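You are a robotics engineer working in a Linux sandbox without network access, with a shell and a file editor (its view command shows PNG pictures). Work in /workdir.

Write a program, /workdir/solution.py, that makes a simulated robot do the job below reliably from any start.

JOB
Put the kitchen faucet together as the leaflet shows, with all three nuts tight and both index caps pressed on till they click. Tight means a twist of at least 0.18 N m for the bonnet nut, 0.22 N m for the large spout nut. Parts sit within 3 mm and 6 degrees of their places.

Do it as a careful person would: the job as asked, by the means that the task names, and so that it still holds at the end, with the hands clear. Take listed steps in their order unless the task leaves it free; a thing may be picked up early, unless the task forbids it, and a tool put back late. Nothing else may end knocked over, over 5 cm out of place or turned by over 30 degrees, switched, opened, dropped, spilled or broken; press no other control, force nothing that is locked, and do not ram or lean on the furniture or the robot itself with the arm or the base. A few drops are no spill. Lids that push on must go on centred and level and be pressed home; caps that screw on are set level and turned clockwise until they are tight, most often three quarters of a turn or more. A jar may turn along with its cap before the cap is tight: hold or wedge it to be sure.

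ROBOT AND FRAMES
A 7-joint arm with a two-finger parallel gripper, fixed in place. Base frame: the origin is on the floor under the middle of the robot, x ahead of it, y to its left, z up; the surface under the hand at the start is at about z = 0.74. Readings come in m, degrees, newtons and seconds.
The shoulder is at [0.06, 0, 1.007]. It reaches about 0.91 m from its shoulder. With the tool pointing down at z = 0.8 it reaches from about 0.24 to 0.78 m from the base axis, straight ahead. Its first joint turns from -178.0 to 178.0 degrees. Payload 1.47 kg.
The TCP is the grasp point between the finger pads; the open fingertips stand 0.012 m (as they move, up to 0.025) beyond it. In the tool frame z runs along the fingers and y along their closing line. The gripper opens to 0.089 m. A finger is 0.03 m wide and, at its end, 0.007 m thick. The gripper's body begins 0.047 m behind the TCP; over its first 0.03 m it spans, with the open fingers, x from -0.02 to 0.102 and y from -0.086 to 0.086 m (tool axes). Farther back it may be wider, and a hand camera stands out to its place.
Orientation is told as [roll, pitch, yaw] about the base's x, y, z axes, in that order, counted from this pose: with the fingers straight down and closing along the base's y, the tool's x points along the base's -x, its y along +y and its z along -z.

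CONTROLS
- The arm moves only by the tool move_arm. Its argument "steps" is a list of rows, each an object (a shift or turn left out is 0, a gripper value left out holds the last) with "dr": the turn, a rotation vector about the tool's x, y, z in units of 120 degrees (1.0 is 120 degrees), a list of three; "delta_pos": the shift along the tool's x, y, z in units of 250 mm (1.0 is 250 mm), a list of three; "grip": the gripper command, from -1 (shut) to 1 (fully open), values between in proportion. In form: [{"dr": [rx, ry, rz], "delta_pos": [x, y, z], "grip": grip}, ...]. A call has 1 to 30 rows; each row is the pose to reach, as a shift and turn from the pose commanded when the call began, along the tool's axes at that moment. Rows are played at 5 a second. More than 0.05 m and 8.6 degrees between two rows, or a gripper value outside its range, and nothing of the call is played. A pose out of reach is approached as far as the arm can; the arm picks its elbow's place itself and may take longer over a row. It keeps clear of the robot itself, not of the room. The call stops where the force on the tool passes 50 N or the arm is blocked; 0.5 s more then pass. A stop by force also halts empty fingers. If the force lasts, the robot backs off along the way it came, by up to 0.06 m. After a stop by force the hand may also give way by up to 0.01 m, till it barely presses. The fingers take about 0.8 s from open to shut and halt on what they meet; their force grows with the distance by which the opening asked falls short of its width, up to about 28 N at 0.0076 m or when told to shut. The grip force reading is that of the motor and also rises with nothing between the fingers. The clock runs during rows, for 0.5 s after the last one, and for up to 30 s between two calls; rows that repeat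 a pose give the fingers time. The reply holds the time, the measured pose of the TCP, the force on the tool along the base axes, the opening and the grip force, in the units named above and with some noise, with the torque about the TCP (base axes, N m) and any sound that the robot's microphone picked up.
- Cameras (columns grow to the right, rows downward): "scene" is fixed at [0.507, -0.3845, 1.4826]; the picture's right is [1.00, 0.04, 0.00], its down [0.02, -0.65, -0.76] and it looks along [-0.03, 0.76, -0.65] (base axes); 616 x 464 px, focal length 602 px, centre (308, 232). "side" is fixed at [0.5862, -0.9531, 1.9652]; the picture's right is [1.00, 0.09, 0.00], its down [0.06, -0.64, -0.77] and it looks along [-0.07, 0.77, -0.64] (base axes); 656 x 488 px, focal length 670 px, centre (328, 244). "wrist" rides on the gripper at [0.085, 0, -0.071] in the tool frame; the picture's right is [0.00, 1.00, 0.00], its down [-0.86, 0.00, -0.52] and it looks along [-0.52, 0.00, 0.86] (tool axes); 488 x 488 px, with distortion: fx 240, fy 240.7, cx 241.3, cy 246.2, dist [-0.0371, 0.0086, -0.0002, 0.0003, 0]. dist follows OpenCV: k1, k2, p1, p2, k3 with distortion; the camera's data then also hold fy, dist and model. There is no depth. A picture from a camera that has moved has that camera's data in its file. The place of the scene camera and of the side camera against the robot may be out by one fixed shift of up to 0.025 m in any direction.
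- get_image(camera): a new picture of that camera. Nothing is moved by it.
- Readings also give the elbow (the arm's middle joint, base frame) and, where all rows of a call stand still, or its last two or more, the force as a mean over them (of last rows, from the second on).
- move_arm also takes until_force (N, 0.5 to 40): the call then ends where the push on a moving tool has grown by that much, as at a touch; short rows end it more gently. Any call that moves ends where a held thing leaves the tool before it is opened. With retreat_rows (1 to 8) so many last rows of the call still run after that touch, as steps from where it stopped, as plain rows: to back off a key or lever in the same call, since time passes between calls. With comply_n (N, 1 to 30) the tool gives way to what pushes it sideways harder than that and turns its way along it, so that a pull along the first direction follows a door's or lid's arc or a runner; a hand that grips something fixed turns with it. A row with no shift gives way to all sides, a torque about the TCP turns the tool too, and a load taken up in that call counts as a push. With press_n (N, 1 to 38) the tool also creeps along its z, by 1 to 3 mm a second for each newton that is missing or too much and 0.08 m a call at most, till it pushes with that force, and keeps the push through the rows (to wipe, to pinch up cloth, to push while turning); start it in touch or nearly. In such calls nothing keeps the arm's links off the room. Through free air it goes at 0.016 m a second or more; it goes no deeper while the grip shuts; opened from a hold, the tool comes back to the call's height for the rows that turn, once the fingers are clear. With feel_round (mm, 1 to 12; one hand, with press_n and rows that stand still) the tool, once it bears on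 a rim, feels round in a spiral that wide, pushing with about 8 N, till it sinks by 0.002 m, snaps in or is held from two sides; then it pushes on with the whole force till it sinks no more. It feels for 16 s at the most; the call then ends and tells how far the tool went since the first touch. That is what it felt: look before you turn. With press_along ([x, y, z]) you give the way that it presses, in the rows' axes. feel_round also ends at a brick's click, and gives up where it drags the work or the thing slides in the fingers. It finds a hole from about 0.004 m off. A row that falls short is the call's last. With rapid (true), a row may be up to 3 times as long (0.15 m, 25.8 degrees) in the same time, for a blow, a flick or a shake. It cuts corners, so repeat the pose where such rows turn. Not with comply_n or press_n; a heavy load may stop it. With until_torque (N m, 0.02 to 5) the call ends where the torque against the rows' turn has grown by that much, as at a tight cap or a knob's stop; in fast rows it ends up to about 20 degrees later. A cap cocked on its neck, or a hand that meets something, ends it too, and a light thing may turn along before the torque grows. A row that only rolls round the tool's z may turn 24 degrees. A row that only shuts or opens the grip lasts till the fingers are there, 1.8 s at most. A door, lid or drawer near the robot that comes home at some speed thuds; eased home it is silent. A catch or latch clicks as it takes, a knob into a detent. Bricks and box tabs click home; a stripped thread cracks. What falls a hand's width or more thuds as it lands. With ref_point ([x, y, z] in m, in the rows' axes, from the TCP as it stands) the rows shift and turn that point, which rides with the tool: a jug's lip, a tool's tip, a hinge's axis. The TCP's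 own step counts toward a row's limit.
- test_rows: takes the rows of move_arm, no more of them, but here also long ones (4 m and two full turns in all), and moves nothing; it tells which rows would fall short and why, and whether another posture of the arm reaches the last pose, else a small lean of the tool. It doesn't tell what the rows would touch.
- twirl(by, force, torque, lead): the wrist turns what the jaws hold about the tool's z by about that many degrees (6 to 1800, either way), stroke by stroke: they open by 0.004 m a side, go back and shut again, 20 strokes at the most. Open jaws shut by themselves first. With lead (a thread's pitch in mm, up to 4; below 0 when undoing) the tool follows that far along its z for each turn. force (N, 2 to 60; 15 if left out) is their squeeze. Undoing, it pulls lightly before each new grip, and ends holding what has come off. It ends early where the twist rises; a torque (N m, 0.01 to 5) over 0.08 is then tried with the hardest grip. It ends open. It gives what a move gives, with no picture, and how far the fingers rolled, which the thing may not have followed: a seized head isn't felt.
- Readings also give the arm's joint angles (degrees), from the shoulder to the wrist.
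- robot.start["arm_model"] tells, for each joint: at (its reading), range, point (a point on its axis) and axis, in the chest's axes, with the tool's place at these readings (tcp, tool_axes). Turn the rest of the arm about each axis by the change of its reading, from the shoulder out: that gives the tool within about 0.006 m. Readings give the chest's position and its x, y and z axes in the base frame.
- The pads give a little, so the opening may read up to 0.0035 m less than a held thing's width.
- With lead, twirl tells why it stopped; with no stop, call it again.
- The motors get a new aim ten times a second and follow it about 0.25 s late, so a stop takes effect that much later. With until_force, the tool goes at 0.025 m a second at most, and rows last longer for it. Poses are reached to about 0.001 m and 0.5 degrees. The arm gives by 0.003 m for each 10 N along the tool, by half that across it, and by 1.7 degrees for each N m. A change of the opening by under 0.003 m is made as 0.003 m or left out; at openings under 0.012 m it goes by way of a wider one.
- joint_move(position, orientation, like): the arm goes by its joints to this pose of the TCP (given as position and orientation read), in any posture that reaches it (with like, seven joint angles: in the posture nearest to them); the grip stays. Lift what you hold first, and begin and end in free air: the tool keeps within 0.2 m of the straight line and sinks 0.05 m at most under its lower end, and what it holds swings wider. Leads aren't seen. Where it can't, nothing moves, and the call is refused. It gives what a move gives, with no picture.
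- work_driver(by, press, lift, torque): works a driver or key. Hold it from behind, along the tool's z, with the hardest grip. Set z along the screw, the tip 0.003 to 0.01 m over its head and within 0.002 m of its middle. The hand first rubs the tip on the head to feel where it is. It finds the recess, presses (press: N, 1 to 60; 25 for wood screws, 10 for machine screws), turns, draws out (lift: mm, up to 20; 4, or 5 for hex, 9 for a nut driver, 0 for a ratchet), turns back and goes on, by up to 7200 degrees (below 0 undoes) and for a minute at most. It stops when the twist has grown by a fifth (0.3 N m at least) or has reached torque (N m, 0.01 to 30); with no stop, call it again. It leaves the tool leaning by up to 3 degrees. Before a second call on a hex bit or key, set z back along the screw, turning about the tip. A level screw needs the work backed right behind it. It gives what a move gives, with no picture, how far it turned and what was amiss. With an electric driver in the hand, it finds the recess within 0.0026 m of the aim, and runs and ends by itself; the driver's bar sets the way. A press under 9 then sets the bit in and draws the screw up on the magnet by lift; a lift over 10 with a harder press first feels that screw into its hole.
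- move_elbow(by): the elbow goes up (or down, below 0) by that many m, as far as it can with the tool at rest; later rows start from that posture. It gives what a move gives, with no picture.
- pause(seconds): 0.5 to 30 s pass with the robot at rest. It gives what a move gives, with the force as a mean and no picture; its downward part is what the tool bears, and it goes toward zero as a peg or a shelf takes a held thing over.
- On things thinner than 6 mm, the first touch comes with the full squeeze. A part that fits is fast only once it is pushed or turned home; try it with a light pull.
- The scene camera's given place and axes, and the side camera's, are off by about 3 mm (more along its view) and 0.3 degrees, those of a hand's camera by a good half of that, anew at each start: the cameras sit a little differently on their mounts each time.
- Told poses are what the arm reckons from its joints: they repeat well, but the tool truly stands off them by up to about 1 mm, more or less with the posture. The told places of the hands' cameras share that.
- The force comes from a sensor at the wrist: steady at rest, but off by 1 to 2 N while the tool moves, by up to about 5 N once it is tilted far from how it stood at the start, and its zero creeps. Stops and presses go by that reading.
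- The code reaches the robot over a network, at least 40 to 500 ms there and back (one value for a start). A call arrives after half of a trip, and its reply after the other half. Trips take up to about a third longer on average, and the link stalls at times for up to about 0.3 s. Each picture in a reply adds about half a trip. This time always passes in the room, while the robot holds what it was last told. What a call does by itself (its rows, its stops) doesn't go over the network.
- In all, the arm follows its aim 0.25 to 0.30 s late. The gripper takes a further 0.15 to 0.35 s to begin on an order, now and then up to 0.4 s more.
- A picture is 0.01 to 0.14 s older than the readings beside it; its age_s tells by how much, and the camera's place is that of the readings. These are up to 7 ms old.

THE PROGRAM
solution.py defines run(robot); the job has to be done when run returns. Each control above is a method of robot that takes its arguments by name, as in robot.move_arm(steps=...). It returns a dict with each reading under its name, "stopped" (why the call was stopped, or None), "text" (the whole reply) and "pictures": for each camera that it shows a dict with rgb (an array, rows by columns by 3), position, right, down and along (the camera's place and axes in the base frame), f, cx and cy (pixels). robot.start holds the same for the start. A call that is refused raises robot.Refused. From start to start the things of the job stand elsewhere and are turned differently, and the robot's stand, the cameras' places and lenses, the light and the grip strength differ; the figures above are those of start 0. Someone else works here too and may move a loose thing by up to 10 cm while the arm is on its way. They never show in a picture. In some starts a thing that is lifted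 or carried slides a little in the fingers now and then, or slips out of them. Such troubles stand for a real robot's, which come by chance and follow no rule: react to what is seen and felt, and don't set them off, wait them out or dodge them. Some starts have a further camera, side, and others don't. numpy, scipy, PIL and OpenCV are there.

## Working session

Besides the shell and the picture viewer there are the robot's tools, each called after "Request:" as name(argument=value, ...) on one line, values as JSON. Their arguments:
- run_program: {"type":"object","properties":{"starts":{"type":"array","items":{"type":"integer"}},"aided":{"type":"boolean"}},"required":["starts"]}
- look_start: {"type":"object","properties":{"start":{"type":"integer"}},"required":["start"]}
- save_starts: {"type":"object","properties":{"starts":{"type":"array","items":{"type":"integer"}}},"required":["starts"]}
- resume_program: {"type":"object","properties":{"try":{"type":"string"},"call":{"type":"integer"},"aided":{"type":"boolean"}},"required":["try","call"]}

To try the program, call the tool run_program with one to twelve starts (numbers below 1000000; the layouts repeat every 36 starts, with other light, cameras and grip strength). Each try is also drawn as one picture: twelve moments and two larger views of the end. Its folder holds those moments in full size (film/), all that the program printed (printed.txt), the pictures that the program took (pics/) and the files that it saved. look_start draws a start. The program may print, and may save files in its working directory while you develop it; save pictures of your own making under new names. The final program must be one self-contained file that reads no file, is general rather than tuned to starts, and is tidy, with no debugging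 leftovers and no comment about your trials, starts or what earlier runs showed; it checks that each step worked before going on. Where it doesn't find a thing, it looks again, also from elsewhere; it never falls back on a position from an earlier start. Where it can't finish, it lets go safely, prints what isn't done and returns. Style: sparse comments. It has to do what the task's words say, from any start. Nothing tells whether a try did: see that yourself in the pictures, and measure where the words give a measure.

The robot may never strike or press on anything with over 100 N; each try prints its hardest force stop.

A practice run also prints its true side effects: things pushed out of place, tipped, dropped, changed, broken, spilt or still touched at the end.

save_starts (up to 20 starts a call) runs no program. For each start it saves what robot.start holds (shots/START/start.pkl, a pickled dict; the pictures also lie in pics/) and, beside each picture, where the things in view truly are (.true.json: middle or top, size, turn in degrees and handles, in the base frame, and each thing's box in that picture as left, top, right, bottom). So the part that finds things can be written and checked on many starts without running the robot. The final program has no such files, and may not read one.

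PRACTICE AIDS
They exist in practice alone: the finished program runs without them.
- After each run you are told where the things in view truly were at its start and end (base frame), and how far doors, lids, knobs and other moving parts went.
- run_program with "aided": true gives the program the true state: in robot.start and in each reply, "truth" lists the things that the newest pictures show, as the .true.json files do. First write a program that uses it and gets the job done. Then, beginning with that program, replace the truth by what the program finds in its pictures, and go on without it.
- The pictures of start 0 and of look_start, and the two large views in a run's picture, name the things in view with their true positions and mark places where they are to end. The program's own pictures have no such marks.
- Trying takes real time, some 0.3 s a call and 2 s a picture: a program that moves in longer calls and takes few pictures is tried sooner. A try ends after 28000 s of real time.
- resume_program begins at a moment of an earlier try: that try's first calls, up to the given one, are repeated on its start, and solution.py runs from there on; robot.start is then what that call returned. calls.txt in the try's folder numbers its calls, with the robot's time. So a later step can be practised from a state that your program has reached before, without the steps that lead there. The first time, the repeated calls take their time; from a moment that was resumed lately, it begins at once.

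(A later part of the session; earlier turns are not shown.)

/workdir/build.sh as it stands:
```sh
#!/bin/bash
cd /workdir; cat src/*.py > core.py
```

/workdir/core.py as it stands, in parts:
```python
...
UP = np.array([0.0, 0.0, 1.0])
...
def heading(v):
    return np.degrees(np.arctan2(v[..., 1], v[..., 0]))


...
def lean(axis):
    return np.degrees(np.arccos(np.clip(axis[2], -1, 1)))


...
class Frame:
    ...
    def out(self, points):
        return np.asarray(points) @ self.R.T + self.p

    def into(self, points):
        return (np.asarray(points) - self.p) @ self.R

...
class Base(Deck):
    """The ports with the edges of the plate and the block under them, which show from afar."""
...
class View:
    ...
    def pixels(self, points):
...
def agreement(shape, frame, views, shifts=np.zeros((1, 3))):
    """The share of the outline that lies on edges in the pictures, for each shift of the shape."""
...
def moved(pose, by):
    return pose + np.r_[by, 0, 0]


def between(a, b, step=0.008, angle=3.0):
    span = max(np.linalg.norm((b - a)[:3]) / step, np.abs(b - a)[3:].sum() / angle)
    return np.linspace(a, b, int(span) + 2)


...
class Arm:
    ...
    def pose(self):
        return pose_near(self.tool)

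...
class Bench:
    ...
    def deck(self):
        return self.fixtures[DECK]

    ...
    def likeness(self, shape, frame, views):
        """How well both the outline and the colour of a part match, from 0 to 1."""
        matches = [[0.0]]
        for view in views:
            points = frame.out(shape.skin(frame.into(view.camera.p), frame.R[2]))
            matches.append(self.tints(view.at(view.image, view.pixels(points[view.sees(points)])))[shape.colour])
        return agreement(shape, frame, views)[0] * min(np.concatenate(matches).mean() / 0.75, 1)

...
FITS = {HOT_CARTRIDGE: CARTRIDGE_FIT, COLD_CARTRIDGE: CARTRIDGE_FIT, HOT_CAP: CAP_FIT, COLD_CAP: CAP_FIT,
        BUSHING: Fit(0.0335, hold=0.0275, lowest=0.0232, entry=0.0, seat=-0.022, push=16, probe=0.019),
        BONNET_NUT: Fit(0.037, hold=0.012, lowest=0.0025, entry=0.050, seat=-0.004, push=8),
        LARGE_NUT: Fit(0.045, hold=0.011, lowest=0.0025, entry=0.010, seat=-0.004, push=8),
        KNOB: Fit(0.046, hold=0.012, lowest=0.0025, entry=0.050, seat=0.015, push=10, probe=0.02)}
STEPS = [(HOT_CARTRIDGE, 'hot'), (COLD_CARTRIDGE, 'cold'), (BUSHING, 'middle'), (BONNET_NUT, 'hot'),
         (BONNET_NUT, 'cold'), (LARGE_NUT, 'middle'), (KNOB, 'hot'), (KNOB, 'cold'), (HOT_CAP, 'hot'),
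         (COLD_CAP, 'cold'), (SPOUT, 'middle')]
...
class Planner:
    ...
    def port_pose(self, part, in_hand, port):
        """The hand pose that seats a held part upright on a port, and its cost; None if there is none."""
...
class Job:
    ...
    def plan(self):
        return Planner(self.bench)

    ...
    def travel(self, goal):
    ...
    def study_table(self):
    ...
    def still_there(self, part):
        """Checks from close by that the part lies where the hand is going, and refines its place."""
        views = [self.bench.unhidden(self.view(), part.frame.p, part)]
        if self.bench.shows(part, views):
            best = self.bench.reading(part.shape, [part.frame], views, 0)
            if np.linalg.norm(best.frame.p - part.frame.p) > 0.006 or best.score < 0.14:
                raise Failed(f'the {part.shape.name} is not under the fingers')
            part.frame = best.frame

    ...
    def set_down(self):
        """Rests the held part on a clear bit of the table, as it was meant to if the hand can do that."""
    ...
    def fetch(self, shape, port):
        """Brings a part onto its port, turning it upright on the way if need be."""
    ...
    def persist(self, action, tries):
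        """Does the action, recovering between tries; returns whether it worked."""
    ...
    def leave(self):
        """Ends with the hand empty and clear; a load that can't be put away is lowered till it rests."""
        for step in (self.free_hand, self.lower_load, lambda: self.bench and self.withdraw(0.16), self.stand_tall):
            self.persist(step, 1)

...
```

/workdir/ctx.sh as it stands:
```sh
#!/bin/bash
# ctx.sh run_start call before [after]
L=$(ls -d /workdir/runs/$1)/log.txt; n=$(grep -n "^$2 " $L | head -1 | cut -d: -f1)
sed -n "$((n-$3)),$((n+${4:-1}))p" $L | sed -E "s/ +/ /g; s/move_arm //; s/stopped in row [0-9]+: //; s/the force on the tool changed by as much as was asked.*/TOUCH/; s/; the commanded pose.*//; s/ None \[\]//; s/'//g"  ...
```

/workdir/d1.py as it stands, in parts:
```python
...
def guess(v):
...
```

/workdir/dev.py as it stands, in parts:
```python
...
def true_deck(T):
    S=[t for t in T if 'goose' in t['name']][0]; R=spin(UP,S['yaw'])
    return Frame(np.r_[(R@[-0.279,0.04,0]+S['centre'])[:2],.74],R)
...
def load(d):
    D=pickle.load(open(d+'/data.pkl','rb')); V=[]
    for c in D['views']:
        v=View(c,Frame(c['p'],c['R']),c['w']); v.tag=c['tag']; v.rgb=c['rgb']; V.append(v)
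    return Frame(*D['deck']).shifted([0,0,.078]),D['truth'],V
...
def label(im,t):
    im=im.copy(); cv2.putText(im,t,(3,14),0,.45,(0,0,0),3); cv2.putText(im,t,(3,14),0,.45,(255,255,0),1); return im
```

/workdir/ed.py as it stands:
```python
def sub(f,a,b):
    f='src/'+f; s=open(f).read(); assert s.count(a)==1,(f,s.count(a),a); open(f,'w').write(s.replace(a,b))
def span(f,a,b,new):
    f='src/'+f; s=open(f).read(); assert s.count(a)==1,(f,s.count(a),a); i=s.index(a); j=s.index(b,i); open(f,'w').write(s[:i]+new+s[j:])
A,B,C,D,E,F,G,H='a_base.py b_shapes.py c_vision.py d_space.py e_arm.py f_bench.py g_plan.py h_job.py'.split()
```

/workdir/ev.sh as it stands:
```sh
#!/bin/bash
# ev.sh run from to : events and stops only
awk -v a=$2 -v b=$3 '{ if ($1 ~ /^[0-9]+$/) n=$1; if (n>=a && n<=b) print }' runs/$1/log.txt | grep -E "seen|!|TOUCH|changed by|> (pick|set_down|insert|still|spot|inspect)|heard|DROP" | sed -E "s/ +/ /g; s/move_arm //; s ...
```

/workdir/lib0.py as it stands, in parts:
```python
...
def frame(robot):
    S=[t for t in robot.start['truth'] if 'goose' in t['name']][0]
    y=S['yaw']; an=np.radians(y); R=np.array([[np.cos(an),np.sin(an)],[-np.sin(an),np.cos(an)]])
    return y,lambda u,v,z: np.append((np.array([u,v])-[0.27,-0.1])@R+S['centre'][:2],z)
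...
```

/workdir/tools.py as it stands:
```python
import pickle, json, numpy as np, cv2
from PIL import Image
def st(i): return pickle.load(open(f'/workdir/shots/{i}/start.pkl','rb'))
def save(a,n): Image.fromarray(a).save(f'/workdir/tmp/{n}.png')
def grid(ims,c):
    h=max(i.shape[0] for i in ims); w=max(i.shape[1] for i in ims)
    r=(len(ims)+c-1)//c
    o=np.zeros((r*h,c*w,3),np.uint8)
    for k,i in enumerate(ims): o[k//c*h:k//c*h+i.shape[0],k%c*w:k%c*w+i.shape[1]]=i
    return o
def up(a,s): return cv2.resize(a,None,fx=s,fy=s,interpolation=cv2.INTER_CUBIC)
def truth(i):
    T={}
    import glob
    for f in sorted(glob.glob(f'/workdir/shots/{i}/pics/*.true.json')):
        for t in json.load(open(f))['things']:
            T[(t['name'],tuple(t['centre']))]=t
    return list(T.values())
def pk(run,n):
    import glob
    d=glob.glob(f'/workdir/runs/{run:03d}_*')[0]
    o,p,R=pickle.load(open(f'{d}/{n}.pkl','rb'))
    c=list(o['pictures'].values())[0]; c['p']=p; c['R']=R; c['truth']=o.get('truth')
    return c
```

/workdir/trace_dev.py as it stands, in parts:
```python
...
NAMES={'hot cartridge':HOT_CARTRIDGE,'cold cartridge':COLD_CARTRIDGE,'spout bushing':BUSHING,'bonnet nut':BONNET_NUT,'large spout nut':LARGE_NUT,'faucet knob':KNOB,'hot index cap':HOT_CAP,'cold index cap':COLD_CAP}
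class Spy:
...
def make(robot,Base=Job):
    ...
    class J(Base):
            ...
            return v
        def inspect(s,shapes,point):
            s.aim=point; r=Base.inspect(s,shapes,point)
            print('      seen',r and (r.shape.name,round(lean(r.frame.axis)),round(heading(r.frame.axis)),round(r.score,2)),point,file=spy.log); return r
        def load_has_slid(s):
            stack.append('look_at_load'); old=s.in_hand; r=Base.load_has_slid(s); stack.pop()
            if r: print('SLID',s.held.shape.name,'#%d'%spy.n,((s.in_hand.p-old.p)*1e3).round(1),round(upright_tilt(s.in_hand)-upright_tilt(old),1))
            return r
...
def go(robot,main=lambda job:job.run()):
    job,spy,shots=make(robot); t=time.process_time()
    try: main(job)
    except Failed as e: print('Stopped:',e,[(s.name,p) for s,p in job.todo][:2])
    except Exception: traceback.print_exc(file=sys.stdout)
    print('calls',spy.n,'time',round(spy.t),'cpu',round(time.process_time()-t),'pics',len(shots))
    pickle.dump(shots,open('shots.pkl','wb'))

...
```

```bash
cd /workdir && python - <<'E'
from ed import *
sub(F,"matches = [[0.0]]","matches = [[0.4]]")
sub(H,"> 0.006 or best.score < 0.14:","> 0.006 or agreement(part.shape, best.frame, views)[0] < 0.22:")
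s=open('trace_dev.py').read()
a=s.index("        def inspect(s,shapes,point):"); b=s.index("        def load_has_slid")
s=s[:a]+'''        def inspect(s,guess,shapes):
            s.aim=point=guess.spot; r=Base.inspect(s,guess,shapes)
            T=[t for t in spy.truth or [] if t['name'] in NAMES and np.linalg.norm(point-t['centre'])<.035]
            print('      seen',r and (r.shape.name,round(lean(r.frame.axis)),round(heading(r.frame.axis)),round(r.score,2)),(s.bench.deck.into(point)*1e3+[0,0,78]).round(),'TRUE',[(t['name'],t['tilt'],r and round(1e3*np.linalg.norm(r.frame.p-t['centre']),1)) for t in T],file=spy.log); return r
        def take(s,part,*a):
            print('      take',part.shape.name,round(lean(part.frame.axis)),'tilt',round(s.arm.pose[4]),np.array(a),file=spy.log); return Base.take(s,part,*a)
        def feel_height(s):
            r=Base.feel_height(s); print('height %.1f -> %.4f'%(r*1e3,s.bench.deck.p[2]+r)); return r
'''+s[b:]
s+='''
def regrasp(job):
    """drop each part in the early carry and only bring it upright into the hand again"""
    spy=job.robot; rng=np.random.default_rng(int(abs(spy.start['pictures']['scene']['position'][0])*1e6)); job.study_table(); job.persist(job.clear_ways,4); B=job.bench
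    def insert(port):
        part=job.held; f=FITS[part.shape]
        if left[0]:
            left[0]-=1; seat=job.plan.port_pose(part,job.in_hand,port)[0]; goal=moved(seat,UP*(f.entry-f.seat+.015))
            n=len(between(job.arm.pose,goal,.02,7)); spy.drop=int(rng.uniform(0,max(n-2,1))); job.travel(goal); spy.drop=None
        job.set_down(); part.port='away'
    job.insert=insert
    for shape,port in STEPS[:-1]:
        left=[1]; t0=spy.n; print('--',shape.name,end=': ')
        ok=job.persist(lambda:job.fetch(shape,port),2 if not any(p.shape is shape for p in B.parts) else 5); spy.drop=None; print('ok' if ok else 'FAILED',spy.n-t0)
        if not ok: job.persist(job.free_hand,1); B.parts=[p for p in B.parts if p.frame or p is B.spout]
        for p in B.parts:
            if p.port=='away': p.port=None
            elif p.port: B.parts.remove(p)
    job.leave()
'''
open('trace_dev.py','w').write(s)
E
./build.sh; cat > solution.py <<'E'
import sys; sys.path.insert(0,'/workdir')
import trace_dev
def run(robot): trace_dev.go(robot,trace_dev.regrasp)
E
python -c "import trace_dev"
```

```text
(no output)
```

Request:
run_program(starts=[82,75,73,78,81,72], aided=true)

```text
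start 82: the program ran to its end; ended at 2757 s after 1514 calls; force stops 0; side effects: faucet knob1 on the floor; picture: runs/027_start82/film.png
truly, at the start (base frame, m): hot cartridge middle [0.461, 0.319, 0.777], turned -19.0 degrees; faucet knob middle [0.32, 0.309, 0.752], turned 53.0 degrees; cold cartridge middle [0.527, 0.452, 0.777], turned -54.0 degrees; faucet knob middle [0.58, 0.152, 0.752], turned 59.0 degrees; spout bushing middle [0.656, 0.022, 0.756], turned 142.0 degrees; gooseneck spout middle [0.816, -0.005, 0.852], turned -45.0 degrees; bonnet nut middle [0.372, 0.478, 0.752], turned -60.0 degrees; hot index cap middle [0.493, 0.27, 0.747], turned -130.0 degrees; bonnet nut middle [0.748, 0.023, 0.752], turned 90.0 degrees; cold index cap middle [0.593, 0.043, 0.747], turned 92.0 degrees; large spout nut middle [0.438, 0.197, 0.751], turned 92.0 degrees
truly, at the end (base frame, m): hot cartridge middle [0.707, -0.064, 0.777], turned -127.0 degrees; faucet knob middle [0.53, 0.114, 0.752], turned -154.0 degrees; cold cartridge middle [0.408, 0.273, 0.777], turned -150.0 degrees; faucet knob middle [0.13, -0.665, 0.022], turned -128.0 degrees; spout bushing middle [0.655, -0.011, 0.756], turned -70.0 degrees; gooseneck spout middle [0.816, -0.005, 0.852], turned -45.0 degrees; bonnet nut middle [0.529, 0.202, 0.752], turned -126.0 degrees; hot index cap middle [0.335, 0.309, 0.747], turned -81.0 degrees; bonnet nut middle [0.656, 0.058, 0.752], turned -3.0 degrees; cold index cap middle [0.62, 0.06, 0.747], turned 43.0 degrees; large spout nut middle [0.442, 0.202, 0.751], turned -82.0 degrees
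truly, parts that move: vise jaw slides from 0 (shut) to 33 (open) mm: 0 at the start, 0 to 0 on the way, 0 at the end; work light pack catch turns from 0 (shut) to 12 (open) degrees: -0 at the start, -0 to -0 on the way, -0 at the end; vise crank turns from 0 (shut) to 1980 (open) degrees: 0 at the start, 0 to 0 on the way, 0 at the end
height -0.6 -> 0.8181
-- hot cartridge: Trouble: the hot cartridge slipped out of the fingers [#70 fetch].
ok 83
-- cold cartridge: Trouble: the cold cartridge slipped out of the fingers [#152 fetch].
ok 111
-- bushing: Trouble: the bushing slipped out of the fingers [#264 fetch].
ok 90
-- bonnet nut: Trouble: the bonnet nut slipped out of the fingers [#353 fetch].
Trouble: the bonnet nut slipped out of the fingers [#405 set_down].
ok 108
-- bonnet nut: Trouble: the bonnet nut slipped out of the fingers [#467 fetch].
ok 63
-- large nut: Trouble: the large nut slipped out of the fingers [#524 fetch].
Trouble: the large nut is not where it was [#549 spot_again].
Trouble: the large nut slipped out of the fingers [#587 set_down].
Trouble: the large nut is not where it was [#617 spot_again].
ok 207
-- knob: Trouble: the knob slipped out of the fingers [#730 fetch].
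ok 88
-- knob: Trouble: the knob slipped out of the fingers [#825 fetch].
ok 122
-- hot cap: Trouble: the hot cap slipped out of the fingers [#942 fetch].
Trouble: the hot cap slipped out of the fingers [#1068 pick].
Trouble: the arm fell short [#1098 inspect].
Trouble: the arm fell short [#1139 inspect].
ok 344
-- cold cap: Trouble: the cold cap slipped out of the fingers [#1286 fetch].
Trouble: the cold cap slipped out of the fingers [#1360 set_down].
Trouble: the arm fell short [#1386 inspect].
Trouble: the arm fell short [#1435 inspect].
ok 240
calls 1514 time 2757 cpu 449 pics 471

start 75: the program ran to its end; ended at 2786 s after 1317 calls; force stops 0; side effects: none; picture: runs/027_start75/film.png
truly, at the start (base frame, m): hot cartridge middle [0.293, 0.401, 0.777], turned 1.0 degrees; faucet knob middle [0.439, 0.362, 0.752], turned 117.0 degrees; cold cartridge middle [0.449, 0.435, 0.777], turned -131.0 degrees; faucet knob middle [0.781, -0.002, 0.752], turned -175.0 degrees; spout bushing middle [0.507, 0.57, 0.756], turned 176.0 degrees; gooseneck spout middle [0.78, 0.101, 0.852], turned -45.0 degrees; bonnet nut middle [0.383, 0.299, 0.752], turned 167.0 degrees; hot index cap middle [0.467, 0.521, 0.747], turned 163.0 degrees; bonnet nut middle [0.58, 0.136, 0.752], turned 109.0 degrees; cold index cap middle [0.636, 0.03, 0.747], turned -75.0 degrees; large spout nut middle [0.49, 0.244, 0.751], turned -118.0 degrees
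truly, at the end (base frame, m): hot cartridge middle [0.271, 0.353, 0.753], turned -54.0 degrees; faucet knob middle [0.405, 0.377, 0.752], turned -16.0 degrees; cold cartridge middle [0.67, 0.114, 0.777], turned -62.0 degrees; faucet knob middle [0.617, 0.096, 0.752], turned 88.0 degrees; spout bushing middle [0.625, 0.402, 0.759], turned -65.0 degrees; gooseneck spout middle [0.78, 0.101, 0.852], turned -45.0 degrees; bonnet nut middle [0.423, 0.29, 0.752], turned 148.0 degrees; hot index cap middle [0.495, 0.29, 0.747], turned -161.0 degrees; bonnet nut middle [0.566, 0.15, 0.752], turned 106.0 degrees; cold index cap middle [0.689, 0.026, 0.747], turned -137.0 degrees; large spout nut middle [0.515, 0.228, 0.751], turned -120.0 degrees
truly, parts that move: vise jaw slides from 0 (shut) to 33 (open) mm: 0 at the start, 0 to 0 on the way, 0 at the end; vise crank turns from 0 (shut) to 1980 (open) degrees: 0 at the start, 0 to 0 on the way, 0 at the end
height 1.2 -> 0.8199
-- hot cartridge: Trouble: the hot cartridge slipped out of the fingers [#60 fetch].
ok 108
-- cold cartridge: Trouble: the cold cartridge is not where it was [#154 spot_again].
Trouble: the cold cartridge slipped out of the fingers [#229 fetch].
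ok 177
-- bushing: Trouble: the bushing slipped out of the fingers [#344 fetch].
Trouble: the fingers met something on the way to the bushing [#383 pick].
Trouble: the bushing cannot be gripped where it lies [#443 pick].
Trouble: the bushing cannot be gripped where it lies [#511 pick].
Trouble: the bushing was not found [#567 fetch].
FAILED 239
-- bonnet nut: Trouble: the bonnet nut slipped out of the fingers [#585 fetch].
ok 119
-- bonnet nut: Trouble: the bonnet nut slipped out of the fingers [#707 fetch].
ok 73
-- large nut: Trouble: the large nut slipped out of the fingers [#775 fetch].
ok 66
-- knob: Trouble: the knob slipped out of the fingers [#841 fetch].
ok 68
-- knob: Trouble: the knob is not under the fingers [#908 still_there].
Trouble: the knob slipped out of the fingers [#1009 fetch].
ok 180
-- hot cap: Trouble: the hot cap slipped out of the fingers [#1091 fetch].
ok 105
-- cold cap: Trouble: the cold cap slipped out of the fingers [#1195 fetch].
ok 134
calls 1317 time 2786 cpu 479 pics 418

start 73: the program ran to its end; ended at 1438 s after 753 calls; force stops 0; side effects: none; picture: runs/027_start73/film.png
truly, at the start (base frame, m): hot cartridge middle [0.466, 0.271, 0.777], turned -68.0 degrees; faucet knob middle [0.298, 0.344, 0.752], turned -9.0 degrees; cold cartridge middle [0.389, 0.502, 0.777], turned 16.0 degrees; faucet knob middle [0.781, 0.142, 0.752], turned 36.0 degrees; spout bushing middle [0.592, 0.13, 0.756], turned 126.0 degrees; gooseneck spout middle [0.78, 0.031, 0.852], turned -45.0 degrees; bonnet nut middle [0.379, 0.241, 0.752], turned -163.0 degrees; hot index cap middle [0.502, 0.467, 0.747], turned 162.0 degrees; bonnet nut middle [0.614, 0.016, 0.752], turned 152.0 degrees; cold index cap middle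 [0.66, 0.093, 0.747], turned 29.0 degrees; large spout nut middle [0.508, 0.09, 0.751], turned 9.0 degrees
truly, at the end (base frame, m): hot cartridge middle [0.477, 0.201, 0.777], turned 39.0 degrees; faucet knob middle [0.3, 0.344, 0.752], turned -87.0 degrees; cold cartridge middle [0.689, -0.046, 0.777], turned -146.0 degrees; faucet knob middle [0.388, 0.326, 0.752], turned 26.0 degrees; spout bushing middle [0.533, 0.176, 0.756], turned 33.0 degrees; gooseneck spout middle [0.78, 0.031, 0.852], turned -45.0 degrees; bonnet nut middle [0.408, 0.27, 0.752], turned -174.0 degrees; hot index cap middle [0.69, 0.024, 0.747], turned 115.0 degrees; bonnet nut middle [0.619, 0.025, 0.752], turned -87.0 degrees; cold index cap middle [0.725, 0.168, 0.783], turned 17.0 degrees; large spout nut middle [0.548, 0.096, 0.751], turned 161.0 degrees
truly, parts that move: vise jaw slides from 0 (shut) to 33 (open) mm: 0 at the start, 0 to 0 on the way, 0 at the end; vise crank turns from 0 (shut) to 1980 (open) degrees: 0 at the start, 0 to 0 on the way, 0 at the end
height -1.1 -> 0.8179
-- hot cartridge: Trouble: the hot cartridge slipped out of the fingers [#55 fetch].
ok 80
-- cold cartridge: Trouble: the cold cartridge slipped out of the fingers [#134 fetch].
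ok 85
-- bushing: Trouble: the bushing slipped out of the fingers [#220 fetch].
ok 79
-- bonnet nut: Trouble: the bonnet nut slipped out of the fingers [#299 fetch].
ok 53
-- bonnet nut: Trouble: the bonnet nut slipped out of the fingers [#358 fetch].
ok 59
-- large nut: Trouble: the large nut slipped out of the fingers [#410 fetch].
ok 52
-- knob: Trouble: the knob slipped out of the fingers [#462 fetch].
ok 104
-- knob: Trouble: the knob slipped out of the fingers [#572 fetch].
ok 62
-- hot cap: Trouble: the hot cap slipped out of the fingers [#630 fetch].
ok 88
-- cold cap: Trouble: the cold cap slipped out of the fingers [#716 fetch].
Trouble: the cold cap was not found [#733 fetch].
ok 49
calls 753 time 1438 cpu 140 pics 214

start 78: the program ran to its end; ended at 2116 s after 1153 calls; force stops 0; side effects: faucet knob0 on the floor; picture: runs/027_start78/film.png
truly, at the start (base frame, m): hot cartridge middle [0.409, 0.276, 0.777], turned 138.0 degrees; faucet knob middle [0.189, 0.433, 0.752], turned 12.0 degrees; cold cartridge middle [0.274, 0.327, 0.777], turned 164.0 degrees; faucet knob middle [0.723, -0.057, 0.752], turned -104.0 degrees; spout bushing middle [0.438, 0.436, 0.756], turned 113.0 degrees; gooseneck spout middle [0.745, 0.066, 0.852], turned -45.0 degrees; bonnet nut middle [0.692, 0.106, 0.752], turned 112.0 degrees; hot index cap middle [0.49, 0.106, 0.747], turned -100.0 degrees; bonnet nut middle [0.387, 0.221, 0.752], turned -60.0 degrees; cold index cap middle [0.559, 0.056, 0.747], turned 109.0 degrees; large spout nut middle [0.513, 0.189, 0.751], turned -45.0 degrees; faucet leaflet middle [0.683, 0.428, 0.873], turned -49.0 degrees
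truly, at the end (base frame, m): hot cartridge middle [0.637, 0.007, 0.777], turned -123.0 degrees; faucet knob middle [1.303, -1.153, 0.012], turned -106.0 degrees; cold cartridge middle [0.353, 0.325, 0.777], turned -54.0 degrees; faucet knob middle [0.636, 0.077, 0.752], turned -25.0 degrees; spout bushing middle [0.583, 0.13, 0.756], turned -162.0 degrees; gooseneck spout middle [0.745, 0.066, 0.852], turned -45.0 degrees; bonnet nut middle [0.255, 0.363, 0.752], turned -133.0 degrees; hot index cap middle [0.53, 0.113, 0.747], turned -22.0 degrees; bonnet nut middle [0.426, 0.256, 0.752], turned -115.0 degrees; cold index cap middle [0.565, 0.078, 0.747], turned 142.0 degrees; large spout nut middle [0.494, 0.183, 0.751], turned -68.0 degrees
truly, parts that move: vise jaw slides from 0 (shut) to 33 (open) mm: 0 at the start, 0 to 0 on the way, 0 at the end
height -0.3 -> 0.8184
-- hot cartridge: Trouble: the hot cartridge slipped out of the fingers [#56 fetch].
ok 86
-- cold cartridge: Trouble: the cold cartridge slipped out of the fingers [#142 fetch].
ok 84
-- bushing: Trouble: the bushing slipped out of the fingers [#226 fetch].
ok 79
-- bonnet nut: Trouble: the bonnet nut slipped out of the fingers [#305 fetch].
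ok 52
-- bonnet nut: Trouble: the bonnet nut slipped out of the fingers [#366 fetch].
Trouble: the bonnet nut slipped out of the fingers [#438 pick].
ok 135
-- large nut: Trouble: the large nut slipped out of the fingers [#492 fetch].
ok 58
-- knob: Trouble: the knob slipped out of the fingers [#550 fetch].
Trouble: the knob slipped out of the fingers [#590 set_down].
ok 103
-- knob: Trouble: the knob slipped out of the fingers [#661 fetch].
Trouble: the knob slipped out of the fingers [#725 set_down].
ok 238
-- hot cap: Trouble: the hot cap slipped out of the fingers [#892 fetch].
ok 104
-- cold cap: Trouble: the cold cap slipped out of the fingers [#994 fetch].
Trouble: the cold cap slipped out of the fingers [#1091 set_down].
ok 169
calls 1153 time 2116 cpu 253 pics 335

start 81: the program ran to its end; ended at 1814 s after 928 calls; force stops 0; side effects: faucet hot cap on the floor; picture: runs/027_start81/film.png
truly, at the start (base frame, m): hot cartridge middle [0.359, 0.442, 0.777], turned -99.0 degrees; faucet knob middle [0.466, 0.712, 0.752], turned 119.0 degrees; cold cartridge middle [0.327, 0.508, 0.777], turned 84.0 degrees; faucet knob middle [0.464, 0.26, 0.752], turned -139.0 degrees; spout bushing middle [0.264, 0.44, 0.756], turned -164.0 degrees; gooseneck spout middle [0.71, 0.172, 0.852], turned -45.0 degrees; bonnet nut middle [0.43, 0.383, 0.752], turned -58.0 degrees; hot index cap middle [0.517, 0.194, 0.747], turned 99.0 degrees; bonnet nut middle [0.384, 0.3, 0.752], turned 0.0 degrees; cold index cap middle [0.597, 0.083, 0.747], turned 164.0 degrees; large spout nut middle [0.63, 0.191, 0.751], turned 129.0 degrees; faucet leaflet middle [0.663, 0.514, 0.873], turned -48.0 degrees
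truly, at the end (base frame, m): hot cartridge middle [0.335, 0.377, 0.777], turned -155.0 degrees; faucet knob middle [0.482, 0.313, 0.762], turned -153.0 degrees; cold cartridge middle [0.336, 0.45, 0.777], turned 60.0 degrees; faucet knob middle [0.509, 0.253, 0.752], turned -30.0 degrees; spout bushing middle [0.248, 0.468, 0.756], turned 125.0 degrees; gooseneck spout middle [0.71, 0.172, 0.852], turned -45.0 degrees; bonnet nut middle [0.406, 0.379, 0.752], turned -162.0 degrees; hot index cap middle [0.223, 0.053, 0.009], turned -109.0 degrees; bonnet nut middle [0.384, 0.3, 0.752], turned 0.0 degrees; cold index cap middle [0.531, 0.185, 0.747], turned 49.0 degrees; large spout nut middle [0.602, 0.181, 0.751], turned 47.0 degrees
truly, parts that move: vise jaw slides from 0 (shut) to 33 (open) mm: 0 at the start, 0 to 0 on the way, 0 at the end
height -0.2 -> 0.8187
-- hot cartridge: Trouble: the hot cartridge slipped out of the fingers [#61 fetch].
ok 82
-- cold cartridge: Trouble: the cold cartridge slipped out of the fingers [#143 fetch].
ok 55
-- bushing: Trouble: the bushing slipped out of the fingers [#197 fetch].
ok 77
-- bonnet nut: Trouble: the bonnet nut slipped out of the fingers [#275 fetch].
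ok 85
-- bonnet nut: Trouble: the bonnet nut slipped out of the fingers [#364 fetch].
Trouble: the bonnet nut slipped out of the fingers [#405 pick].
ok 100
-- large nut: Trouble: the large nut slipped out of the fingers [#459 fetch].
Trouble: the large nut slipped out of the fingers [#496 pick].
ok 99
-- knob: Trouble: the knob slipped out of the fingers [#557 fetch].
ok 54
-- knob: Trouble: the knob slipped out of the fingers [#618 fetch].
Trouble: the knob was not gripped properly [#688 pick].
ok 160
-- hot cap: Trouble: a part has been moved [#762 spot_again].
Trouble: the hot cap slipped out of the fingers [#832 fetch].
ok 102
-- cold cap: Trouble: the cold cap slipped out of the fingers [#876 fetch].
ok 65
calls 928 time 1814 cpu 270 pics 285

start 72: the program ran to its end; ended at 2282 s after 1164 calls; force stops 0; side effects: none; picture: runs/027_start72/film.png
truly, at the start (base frame, m): hot cartridge middle [0.434, 0.635, 0.777], turned -82.0 degrees; faucet knob middle [0.247, 0.4, 0.752], turned -109.0 degrees; cold cartridge middle [0.389, 0.391, 0.777], turned -98.0 degrees; faucet knob middle [0.546, 0.166, 0.752], turned 4.0 degrees; spout bushing middle [0.484, 0.208, 0.756], turned 122.0 degrees; gooseneck spout middle [0.71, 0.101, 0.852], turned -45.0 degrees; bonnet nut middle [0.417, 0.547, 0.752], turned -176.0 degrees; hot index cap middle [0.306, 0.603, 0.747], turned 79.0 degrees; bonnet nut middle [0.464, 0.14, 0.752], turned -40.0 degrees; cold index cap middle [0.56, 0.09, 0.747], turned -165.0 degrees; large spout nut middle [0.405, 0.283, 0.751], turned -150.0 degrees
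truly, at the end (base frame, m): 
truly, parts that move: vise jaw slides from 0 (shut) to 33 (open) mm: 0 at the start, 0 to 0 on the way, 0 at the end
height -1.3 -> 0.8184
-- hot cartridge: Trouble: the hot cartridge slipped out of the fingers [#62 fetch].
Trouble: the hot cartridge is not where it was [#116 fetch].
ok 142
-- cold cartridge: Trouble: the cold cartridge slipped out of the fingers [#201 fetch].
ok 94
-- bushing: Trouble: the bushing slipped out of the fingers [#296 fetch].
Trouble: the bushing was not gripped properly [#346 pick].
ok 149
-- bonnet nut: Trouble: the bonnet nut slipped out of the fingers [#446 fetch].
ok 95
-- bonnet nut: Trouble: the bonnet nut slipped out of the fingers [#545 fetch].
ok 76
-- large nut: Trouble: the large nut slipped out of the fingers [#616 fetch].
ok 71
-- knob: Trouble: the knob slipped out of the fingers [#687 fetch].
ok 97
-- knob: Trouble: the knob slipped out of the fingers [#790 fetch].
ok 126
-- hot cap: Trouble: the hot cap slipped out of the fingers [#911 fetch].
Trouble: the fingers met something on the way to the hot cap [#966 pick].
ok 123
-- cold cap: Trouble: the cold cap slipped out of the fingers [#1034 fetch].
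ok 142
calls 1164 time 2282 cpu 312 pics 358
```

```bash
cd /workdir && sed -i 's/"seen|!|/"seen|take |!|/; s/> (pick|set_down|insert|still|spot|inspect)/> (pick|set_down|insert)/' ev.sh && echo "82 knob"; ./ev.sh 027_start82 730 942 | head -40; echo "78 knob"; ./ev.sh 027_start78 655 890 | head -30; echo "81 cap"; ./ev.sh 027_start81 820 876
```

```text
82 knob
 ! fetch the knob slipped out of the fingers
 seen (hot cartridge, 0, 0, np.float64(0.58)) [ 245. -161. 30.] TRUE [(hot cartridge, 0, np.float64(1.0))]
 seen (bonnet nut, 0, 0, np.float64(0.69)) [ 121. -110. 12.] TRUE [(bonnet nut, 0, np.float64(1.2))]
 seen None [-184. 291. 19.] TRUE []
 seen None [-414. 290. 19.] TRUE []
 seen None [-440. 8. 19.] TRUE []
 seen None [-441. -59. 19.] TRUE []
 seen (knob, 0, 0, np.float64(0.64)) [-292. -172. 12.] TRUE [(faucet knob, 0, np.float64(1.2))]
 > pick knob hot #787 t1411
 take knob 0 tilt 0 [0.046 0.046]
 > set_down #798 t1427
802 3 {until_force: 2.5} t1436.1 [0.5315 0.1125 0.7658] [ 0. -0.2 -166.7] F [-0.8 0.2 -0.3] T [-0.02 -0.12 -0.01] w 0.046 TOUCH
 seen (knob, 0, 0, np.float64(0.62)) [ -3. -159. 12.] TRUE [(faucet knob, 0, np.float64(0.3))]
 > pick knob cold #810 t1449
 take knob 0 tilt 0 [0.046 0.046]
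DROP knob #821
 ! fetch the knob slipped out of the fingers
 seen (bonnet nut, 0, 0, np.float64(0.69)) [ 121. -112. 12.] TRUE [(bonnet nut, 0, np.float64(1.4))]
 seen None [-183. 291. 19.] TRUE []
 seen (knob, 90, -127, np.float64(0.55)) [ 79. -133. 22.] TRUE [(faucet knob, 90, np.float64(0.8))]
 seen None [-414. 290. 19.] TRUE []
 seen None [-440. 7. 19.] TRUE []
 seen None [-278. -247. 22.] TRUE []
 seen None [-440. -59. 19.] TRUE []
 > pick knob cold #887 t1594
 take knob 90 tilt 50 [0.046 0.046]
 > set_down #898 t1612
902 3 {until_force: 2.5} t1624.3 [0.5321 0.1073 0.7753] [ -0.3 -39.6 113.5] F [-0.4 0.1 -0.2] T [-0.06 -0.07 -0.02] w 0.0468 TOUCH
 seen (knob, 0, 0, np.float64(0.6)) [ -6. -160. 16.] TRUE [(faucet knob, 0, np.float64(0.9))]
 > pick knob cold #910 t1637
 take knob 0 tilt 0 [0.046 0.046]
 > set_down #921 t1653
924 3 {until_force: 2.5} t1659.1 [0.5298 0.114 0.7658] [ 0.1 0.3 -166.5] F [-0.5 0.1 0.5] T [-0.04 -0.08 -0.01] w 0.0464 TOUCH
 > pick hot cap hot #926 t1662
 take hot cap 0 tilt 0 [0.019 0.019]
DROP hot cap #938
 ! fetch the hot cap slipped out of the fingers
78 knob
 take knob 0 tilt 0 [0.046 0.046]
DROP knob #657
 ! fetch the knob slipped out of the fingers
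 seen (bonnet nut, 0, 0, np.float64(0.57)) [-276. -178. 12.] TRUE [(bonnet nut, 0, np.float64(1.9))]
 seen None [-226. -247. 23.] TRUE []
 seen None [-302. -247. 23.] TRUE []
 seen None [-439. 8. 12.] TRUE []
 seen None [-441. -52. 12.] TRUE []
 seen None [-438. 110. 12.] TRUE []
 seen (knob, 0, 0, np.float64(0.69)) [ 352. -144. 12.] TRUE [(faucet knob, 0, np.float64(1.8))]
 > pick knob cold #709 t1257
 take knob 0 tilt 0 [0.046 0.046]
 > set_down #721 t1275
723 4 {} t1277.9 [ 0.6545 -0.0312 0.9272] [ -0.2 -3.5 157.7] F [0.6 0.3 0. ] T [-0.04 0.08 0.02] w 0.0348 the held thing left the tool
 ! set_down the knob slipped out of the fingers
 seen None [-385. 293. 23.] TRUE []
 seen None [-201. -246. 23.] TRUE []
 seen None [-280. -245. 23.] TRUE []
 seen None [-443. -36. 23.] TRUE []
 seen (knob, 180, 0, np.float64(0.74)) [ 318. -147. 12.] TRUE [(faucet knob, 174, np.float64(4.4))]
 > pick knob cold #768 t1366
 take knob 180 tilt 53 [0.046 0.046]
 > set_down #779 t1384
783 3 {until_force: 2.5} t1395.7 [0.6268 0.0903 0.7712] [ -0.3 -37.3 -52.3] F [0.5 0.2 0.3] T [-0.01 0.1 -0.04] w 0.0448 TOUCH
 seen (knob, 90, -53, np.float64(0.62)) [ 195. -110. 23.] TRUE [(faucet knob, 90, np.float64(2.2))]
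 > pick knob cold #801 t1431
 take knob 90 tilt 0 [0.046 0.046]
 > set_down #812 t1453
816 3 {until_force: 2.5} t1465.8 [0.6375 0.0764 0.7705] [ 0. 0. 107.6] F [0.4 0.4 0.9] T [-0.03 0.08 0. ] w 0.0464 TOUCH
 seen (knob, 90, 107, np.float64(0.61)) [ 195. -109. 22.] TRUE [(faucet knob, 90, np.float64(1.7))]
81 cap
 take hot cap 0 tilt 0 [0.019 0.019]
DROP hot cap #828
830 18 {} t1627.9 [0.4706 0.4724 0.9121] [ 0. 0.2 -131. ] F [-0.4 1. 0.2] T [-0.14 -0.09 -0.02] w 0.0 the held thing left the tool [heard: thud, thud]
 ! fetch the hot cap slipped out of the fingers
 seen (knob, 90, 117, np.float64(0.6)) [ 19. -102. 23.] TRUE [(faucet knob, 90, np.float64(2.4))]
 > pick cold cap cold #859 t1687
 take cold cap 0 tilt 0 [0.019 0.019]
DROP cold cap #872
 ! fetch the cold cap slipped out of the fingers
```

```bash
cd /workdir && grep -h "seen" runs/027_*/log.txt | sed -E "s/ +/ /g; s/np.float64//g" | awk '{ if ($0 ~ /seen None/) { if ($0 ~ /TRUE \[\]/) a++; else print "MISS", $0 } else if ($0 ~ /TRUE \[\]/) print "FALSE", $0; else b++ } END {print a, "empty refuted;", b, "seen"}' | cut -c1-170
```

```text
MISS  seen None [-161. -156. 14.] TRUE [('hot cartridge', 90, None)]
FALSE  seen ('bonnet nut', 180, 24, (0.72)) [ -62. -177. 12.] TRUE []
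FALSE  seen ('bonnet nut', 180, 24, (0.67)) [ -63. -178. 12.] TRUE []
FALSE  seen ('bonnet nut', 180, 24, (0.66)) [ -62. -177. 12.] TRUE []
FALSE  seen ('knob', 90, 144, (0.6)) [-233. -132. 23.] TRUE []
FALSE  seen ('bonnet nut', 180, 23, (0.65)) [ -62. -177. 12.] TRUE []
FALSE  seen ('knob', 180, 0, (0.51)) [146. -85. 12.] TRUE []
FALSE  seen ('knob', 90, 116, (0.6)) [ 120. -160. 23.] TRUE []
FALSE  seen ('bonnet nut', 180, 24, (0.65)) [ -62. -177. 12.] TRUE []
FALSE  seen ('hot cap', 90, -130, (0.55)) [-104. 69. 7.] TRUE []
FALSE  seen ('bonnet nut', 180, 24, (0.66)) [ -62. -178. 12.] TRUE []
FALSE  seen ('hot cap', 90, -132, (0.53)) [-104. 68. 7.] TRUE []
FALSE  seen ('cold cap', 180, 0, (0.52)) [241. -45. 7.] TRUE []
FALSE  seen ('bonnet nut', 180, 27, (0.61)) [-47. -84. 12.] TRUE []
FALSE  seen ('cold cap', 180, 0, (0.87)) [161. -95. 6.] TRUE []
FALSE  seen ('knob', 180, 0, (0.59)) [160. -82. 12.] TRUE []
FALSE  seen ('large nut', 180, 11, (0.64)) [-138. -148. 11.] TRUE []
MISS  seen None [ 122. -111. 12.] TRUE [('bonnet nut', 0, None)]
MISS  seen None [ 122. -111. 12.] TRUE [('bonnet nut', 0, None)]
115 empty refuted; 198 seen
```

```bash
cd /workdir && for n in 1098 1139 1386; do ./ctx.sh 027_start82 $n 7 1 | cut -c1-170; echo; done; ./ev.sh 027_start82 524 620; echo 81; ./ev.sh 027_start81 618 760; echo 72; ./ev.sh 027_start72 62 117;  ./ev.sh 027_start72 296 347; ./ev.sh 027_start72 911 967
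```

```text
1093 get_image {camera: wrist}
1094 16 {} t1963.9 [0.2437 0.3 0.8493] [ 0. 0. -75.1] F [0.1 0.8 0.1] T [-0.13 -0.01 0. ] w 0.0888
1095 get_image {camera: wrist}
 seen None [-307. -248. 22.] TRUE []
 > inspect knob #1095 t1964
1096 12 {} t1968.9 [0.58 0.6198 0.8575] [ 0. 30.2 -120. ] F [-0.1 0.5 0. ] T [-0.07 -0.04 -0.03] w 0.0888
1097 get_image {camera: wrist}
1098 10 {} t1971.9 [0.5633 0.6623 0.8466] [ -0.3 49.9 -164.5] F [-7.5 -2.5 -0.9] T [-0.04 -0.08 0.27] w 0.0892
 ! inspect the arm fell short

 > inspect knob #1134 t2041
1135 20 {} t2046.8 [0.3164 0.2188 0.8377] [ 0.1 -0.1 164.8] F [-0.5 0.3 -0.1] T [-0.06 -0.08 0. ] w 0.0888
1136 get_image {camera: wrist}
1137 18 {} t2051.3 [0.2698 0.2668 0.8386] [ 0.1 -0.1 -75.2] F [-0.4 0.3 -0.3] T [-0.06 -0.07 0. ] w 0.0888
1138 get_image {camera: wrist}
 seen None [-264. -254. 12.] TRUE []
 > inspect knob #1138 t2051
1139 17 {} t2057.0 [0.5958 0.642 0.8502] [ -0.2 39.6 -148.4] F [-15. -7.4 -1.1] T [-0.06 -0.09 0.66] w 0.0888
 ! inspect the arm fell short

1381 get_image {camera: wrist}
1382 16 {} t2492.8 [0.2447 0.3009 0.8493] [ 0.2 -0.2 -75. ] F [-0.2 1.5 -0.1] T [-0.25 -0.07 -0.01] w 0.0888
1383 get_image {camera: wrist}
 seen None [-307. -247. 22.] TRUE []
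 > inspect knob #1383 t2493
1384 12 {} t2497.9 [0.5817 0.6216 0.8564] [ 0.1 29.9 -119.9] F [0. 1.3 0. ] T [-0.17 -0.06 -0.07] w 0.0888
1385 get_image {camera: wrist}
1386 10 {} t2501.0 [0.5648 0.6648 0.8451] [ -0.3 49.7 -164.3] F [-8.7 -2.2 -2.1] T [-0.2 -0.11 0.16] w 0.0884
 ! inspect the arm fell short

 ! fetch the large nut slipped out of the fingers
 seen None [-185. 286. 23.] TRUE []
 > pick large nut middle #546 t974
 ! spot_again the large nut is not where it was
 seen (large nut, 180, 11, np.float64(0.64)) [-138. -148. 11.] TRUE []
 > pick large nut middle #572 t1017
 take large nut 180 tilt 53 [0.045 0.052]
 > set_down #583 t1033
 ! set_down the large nut slipped out of the fingers
 seen None [-437. 201. 23.] TRUE []
 > pick large nut middle #610 t1084
 ! spot_again the large nut is not where it was
81
 ! fetch the knob slipped out of the fingers
 seen (knob, 180, 0, np.float64(0.59)) [160. -82. 12.] TRUE []
 seen (large nut, 0, 0, np.float64(0.8)) [ 199. -116. 11.] TRUE [(large spout nut, 0, np.float64(3.1))]
 > pick knob cold #647 t1238
 take knob 180 tilt -34 [0.046 0.046]
 > set_down #659 t1265
664 3 {until_force: 2.5} t1281.6 [0.4857 0.2919 0.7689] [ 0.1 56. -63.2] F [-1.4 0.4 1.4] T [-0.14 -0.19 -0.11] w 0.0467 TOUCH
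 seen (knob, 90, 117, np.float64(0.64)) [ 20. -109. 22.] TRUE [(faucet knob, 90, np.float64(2.8))]
 > pick knob cold #676 t1308
 take knob 90 tilt -42 [0.046 0.046]
 ! pick the knob was not gripped properly
 seen (hot cartridge, 0, 0, np.float64(0.63)) [-130. -161. 30.] TRUE [(hot cartridge, 0, np.float64(2.0))]
 seen None [-444. 98. 23.] TRUE []
 seen None [-163. -243. 23.] TRUE []
 seen None [-215. -244. 23.] TRUE []
 seen None [-215. -244. 23.] TRUE []
 seen None [-444. 30. 23.] TRUE []
 seen None [-440. 154. 23.] TRUE []
 seen (knob, 0, 0, np.float64(0.69)) [ 90. -170. 12.] TRUE [(faucet knob, 0, np.float64(1.6))]
 > pick knob cold #741 t1438
 take knob 0 tilt 0 [0.046 0.046]
 > set_down #752 t1458
754 4 {until_force: 6} t1462.2 [0.477 0.273 0.8099] [ 0. 0.2 -146.7] F [-0.2 1. 0.1] T [-0.14 -0.06 -0.01] w 0.0467 TOUCH
755 4 {until_force: 2.5} t1463.5 [0.4776 0.2733 0.8069] [ 0. 0.2 -146.7] F [-0.2 1.2 -0.2] T [-0.16 -0.07 -0.02] w 0.0467 TOUCH
 > pick hot cap hot #757 t1466
72
 ! fetch the hot cartridge slipped out of the fingers
 seen (hot cartridge, 81, -139, np.float64(0.46)) [-208. 90. 13.] TRUE [(hot cartridge, 90, np.float64(4.1))]
 > pick hot cartridge hot #91 t171
 take hot cartridge 81 tilt 10 [0.074 0.075]
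 > set_down #102 t203
106 3 {until_force: 2.5} t212.7 [0.3197 0.3259 0.7639] [ 0.1 9.8 -168.5] F [-0.1 0.1 0.1] T [-0.03 0.02 0. ] w 0.074 TOUCH
 seen None [-161. -156. 14.] TRUE [(hot cartridge, 90, None)]
 ! fetch the hot cartridge is not where it was
 ! fetch the bushing slipped out of the fingers
 seen (cold cartridge, 0, 0, np.float64(0.57)) [ 19. -111. 30.] TRUE [(cold cartridge, 0, np.float64(1.9)), (spout bushing, 80, np.float64(36.3))]
 seen (hot cartridge, 0, 0, np.float64(0.58)) [-155. -160. 30.] TRUE [(hot cartridge, 0, np.float64(2.1))]
 seen (bushing, 80, -114, np.float64(0.74)) [ 47. -116. 16.] TRUE [(cold cartridge, 0, np.float64(34.8)), (spout bushing, 80, np.float64(2.2))]
 > pick bushing middle #331 t638
 take bushing 80 tilt 38 [0.0335 0.0335]
 ! pick the bushing was not gripped properly
 ! fetch the hot cap slipped out of the fingers
 seen (bonnet nut, 180, 24, np.float64(0.65)) [ -62. -177. 12.] TRUE []
 seen (hot cartridge, 0, 0, np.float64(0.56)) [-155. -160. 30.] TRUE [(hot cartridge, 0, np.float64(2.0))]
 seen (hot cap, 90, -130, np.float64(0.55)) [-104. 69. 7.] TRUE []
 seen (cold cartridge, 81, -63, np.float64(0.52)) [-52. -62. 13.] TRUE [(cold cartridge, 81, np.float64(1.5))]
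 > pick hot cap hot #957 t1866
966 3 {until_force: 5} t1892.0 [0.4971 0.456 0.7851] [ 0. 10.1 -130.9] F [ 0.9 -0.1 -1.2] T [0.01 0.11 0.02] w 0.0616 TOUCH
 ! pick the fingers met something on the way to the hot cap
```

```bash
cd /workdir && ls shots | wc -l && cat > t65.py <<'E'
from dev import *
import tools
ims=[]
for i in eval(sys.argv[1]):
    S=pickle.load(open('shots/%d/start.pkl'%i,'rb')); deck=true_deck(tools.truth(i)); name='side' if 'side' in S['pictures'] else 'scene'
    v=View(S['pictures'][name]); im=S['pictures'][name]['rgb'].copy()
    c=deck.out([[-.44,-.245,0],[.44,-.245,0],[.44,.29,0],[-.44,.29,0]])
    cv2.polylines(im,[v.pixels(c).astype('i4')],True,(0,255,0),1); ims.append(label(cv2.resize(im,(440,330),interpolation=cv2.INTER_AREA),'%d %s'%(i,name)))
save(tile(ims,4),'a')
E
python t65.py "[0,1,2,3,5,8,10,13,17,18,21,26,29,31,33,35]"
```

```text
36
```

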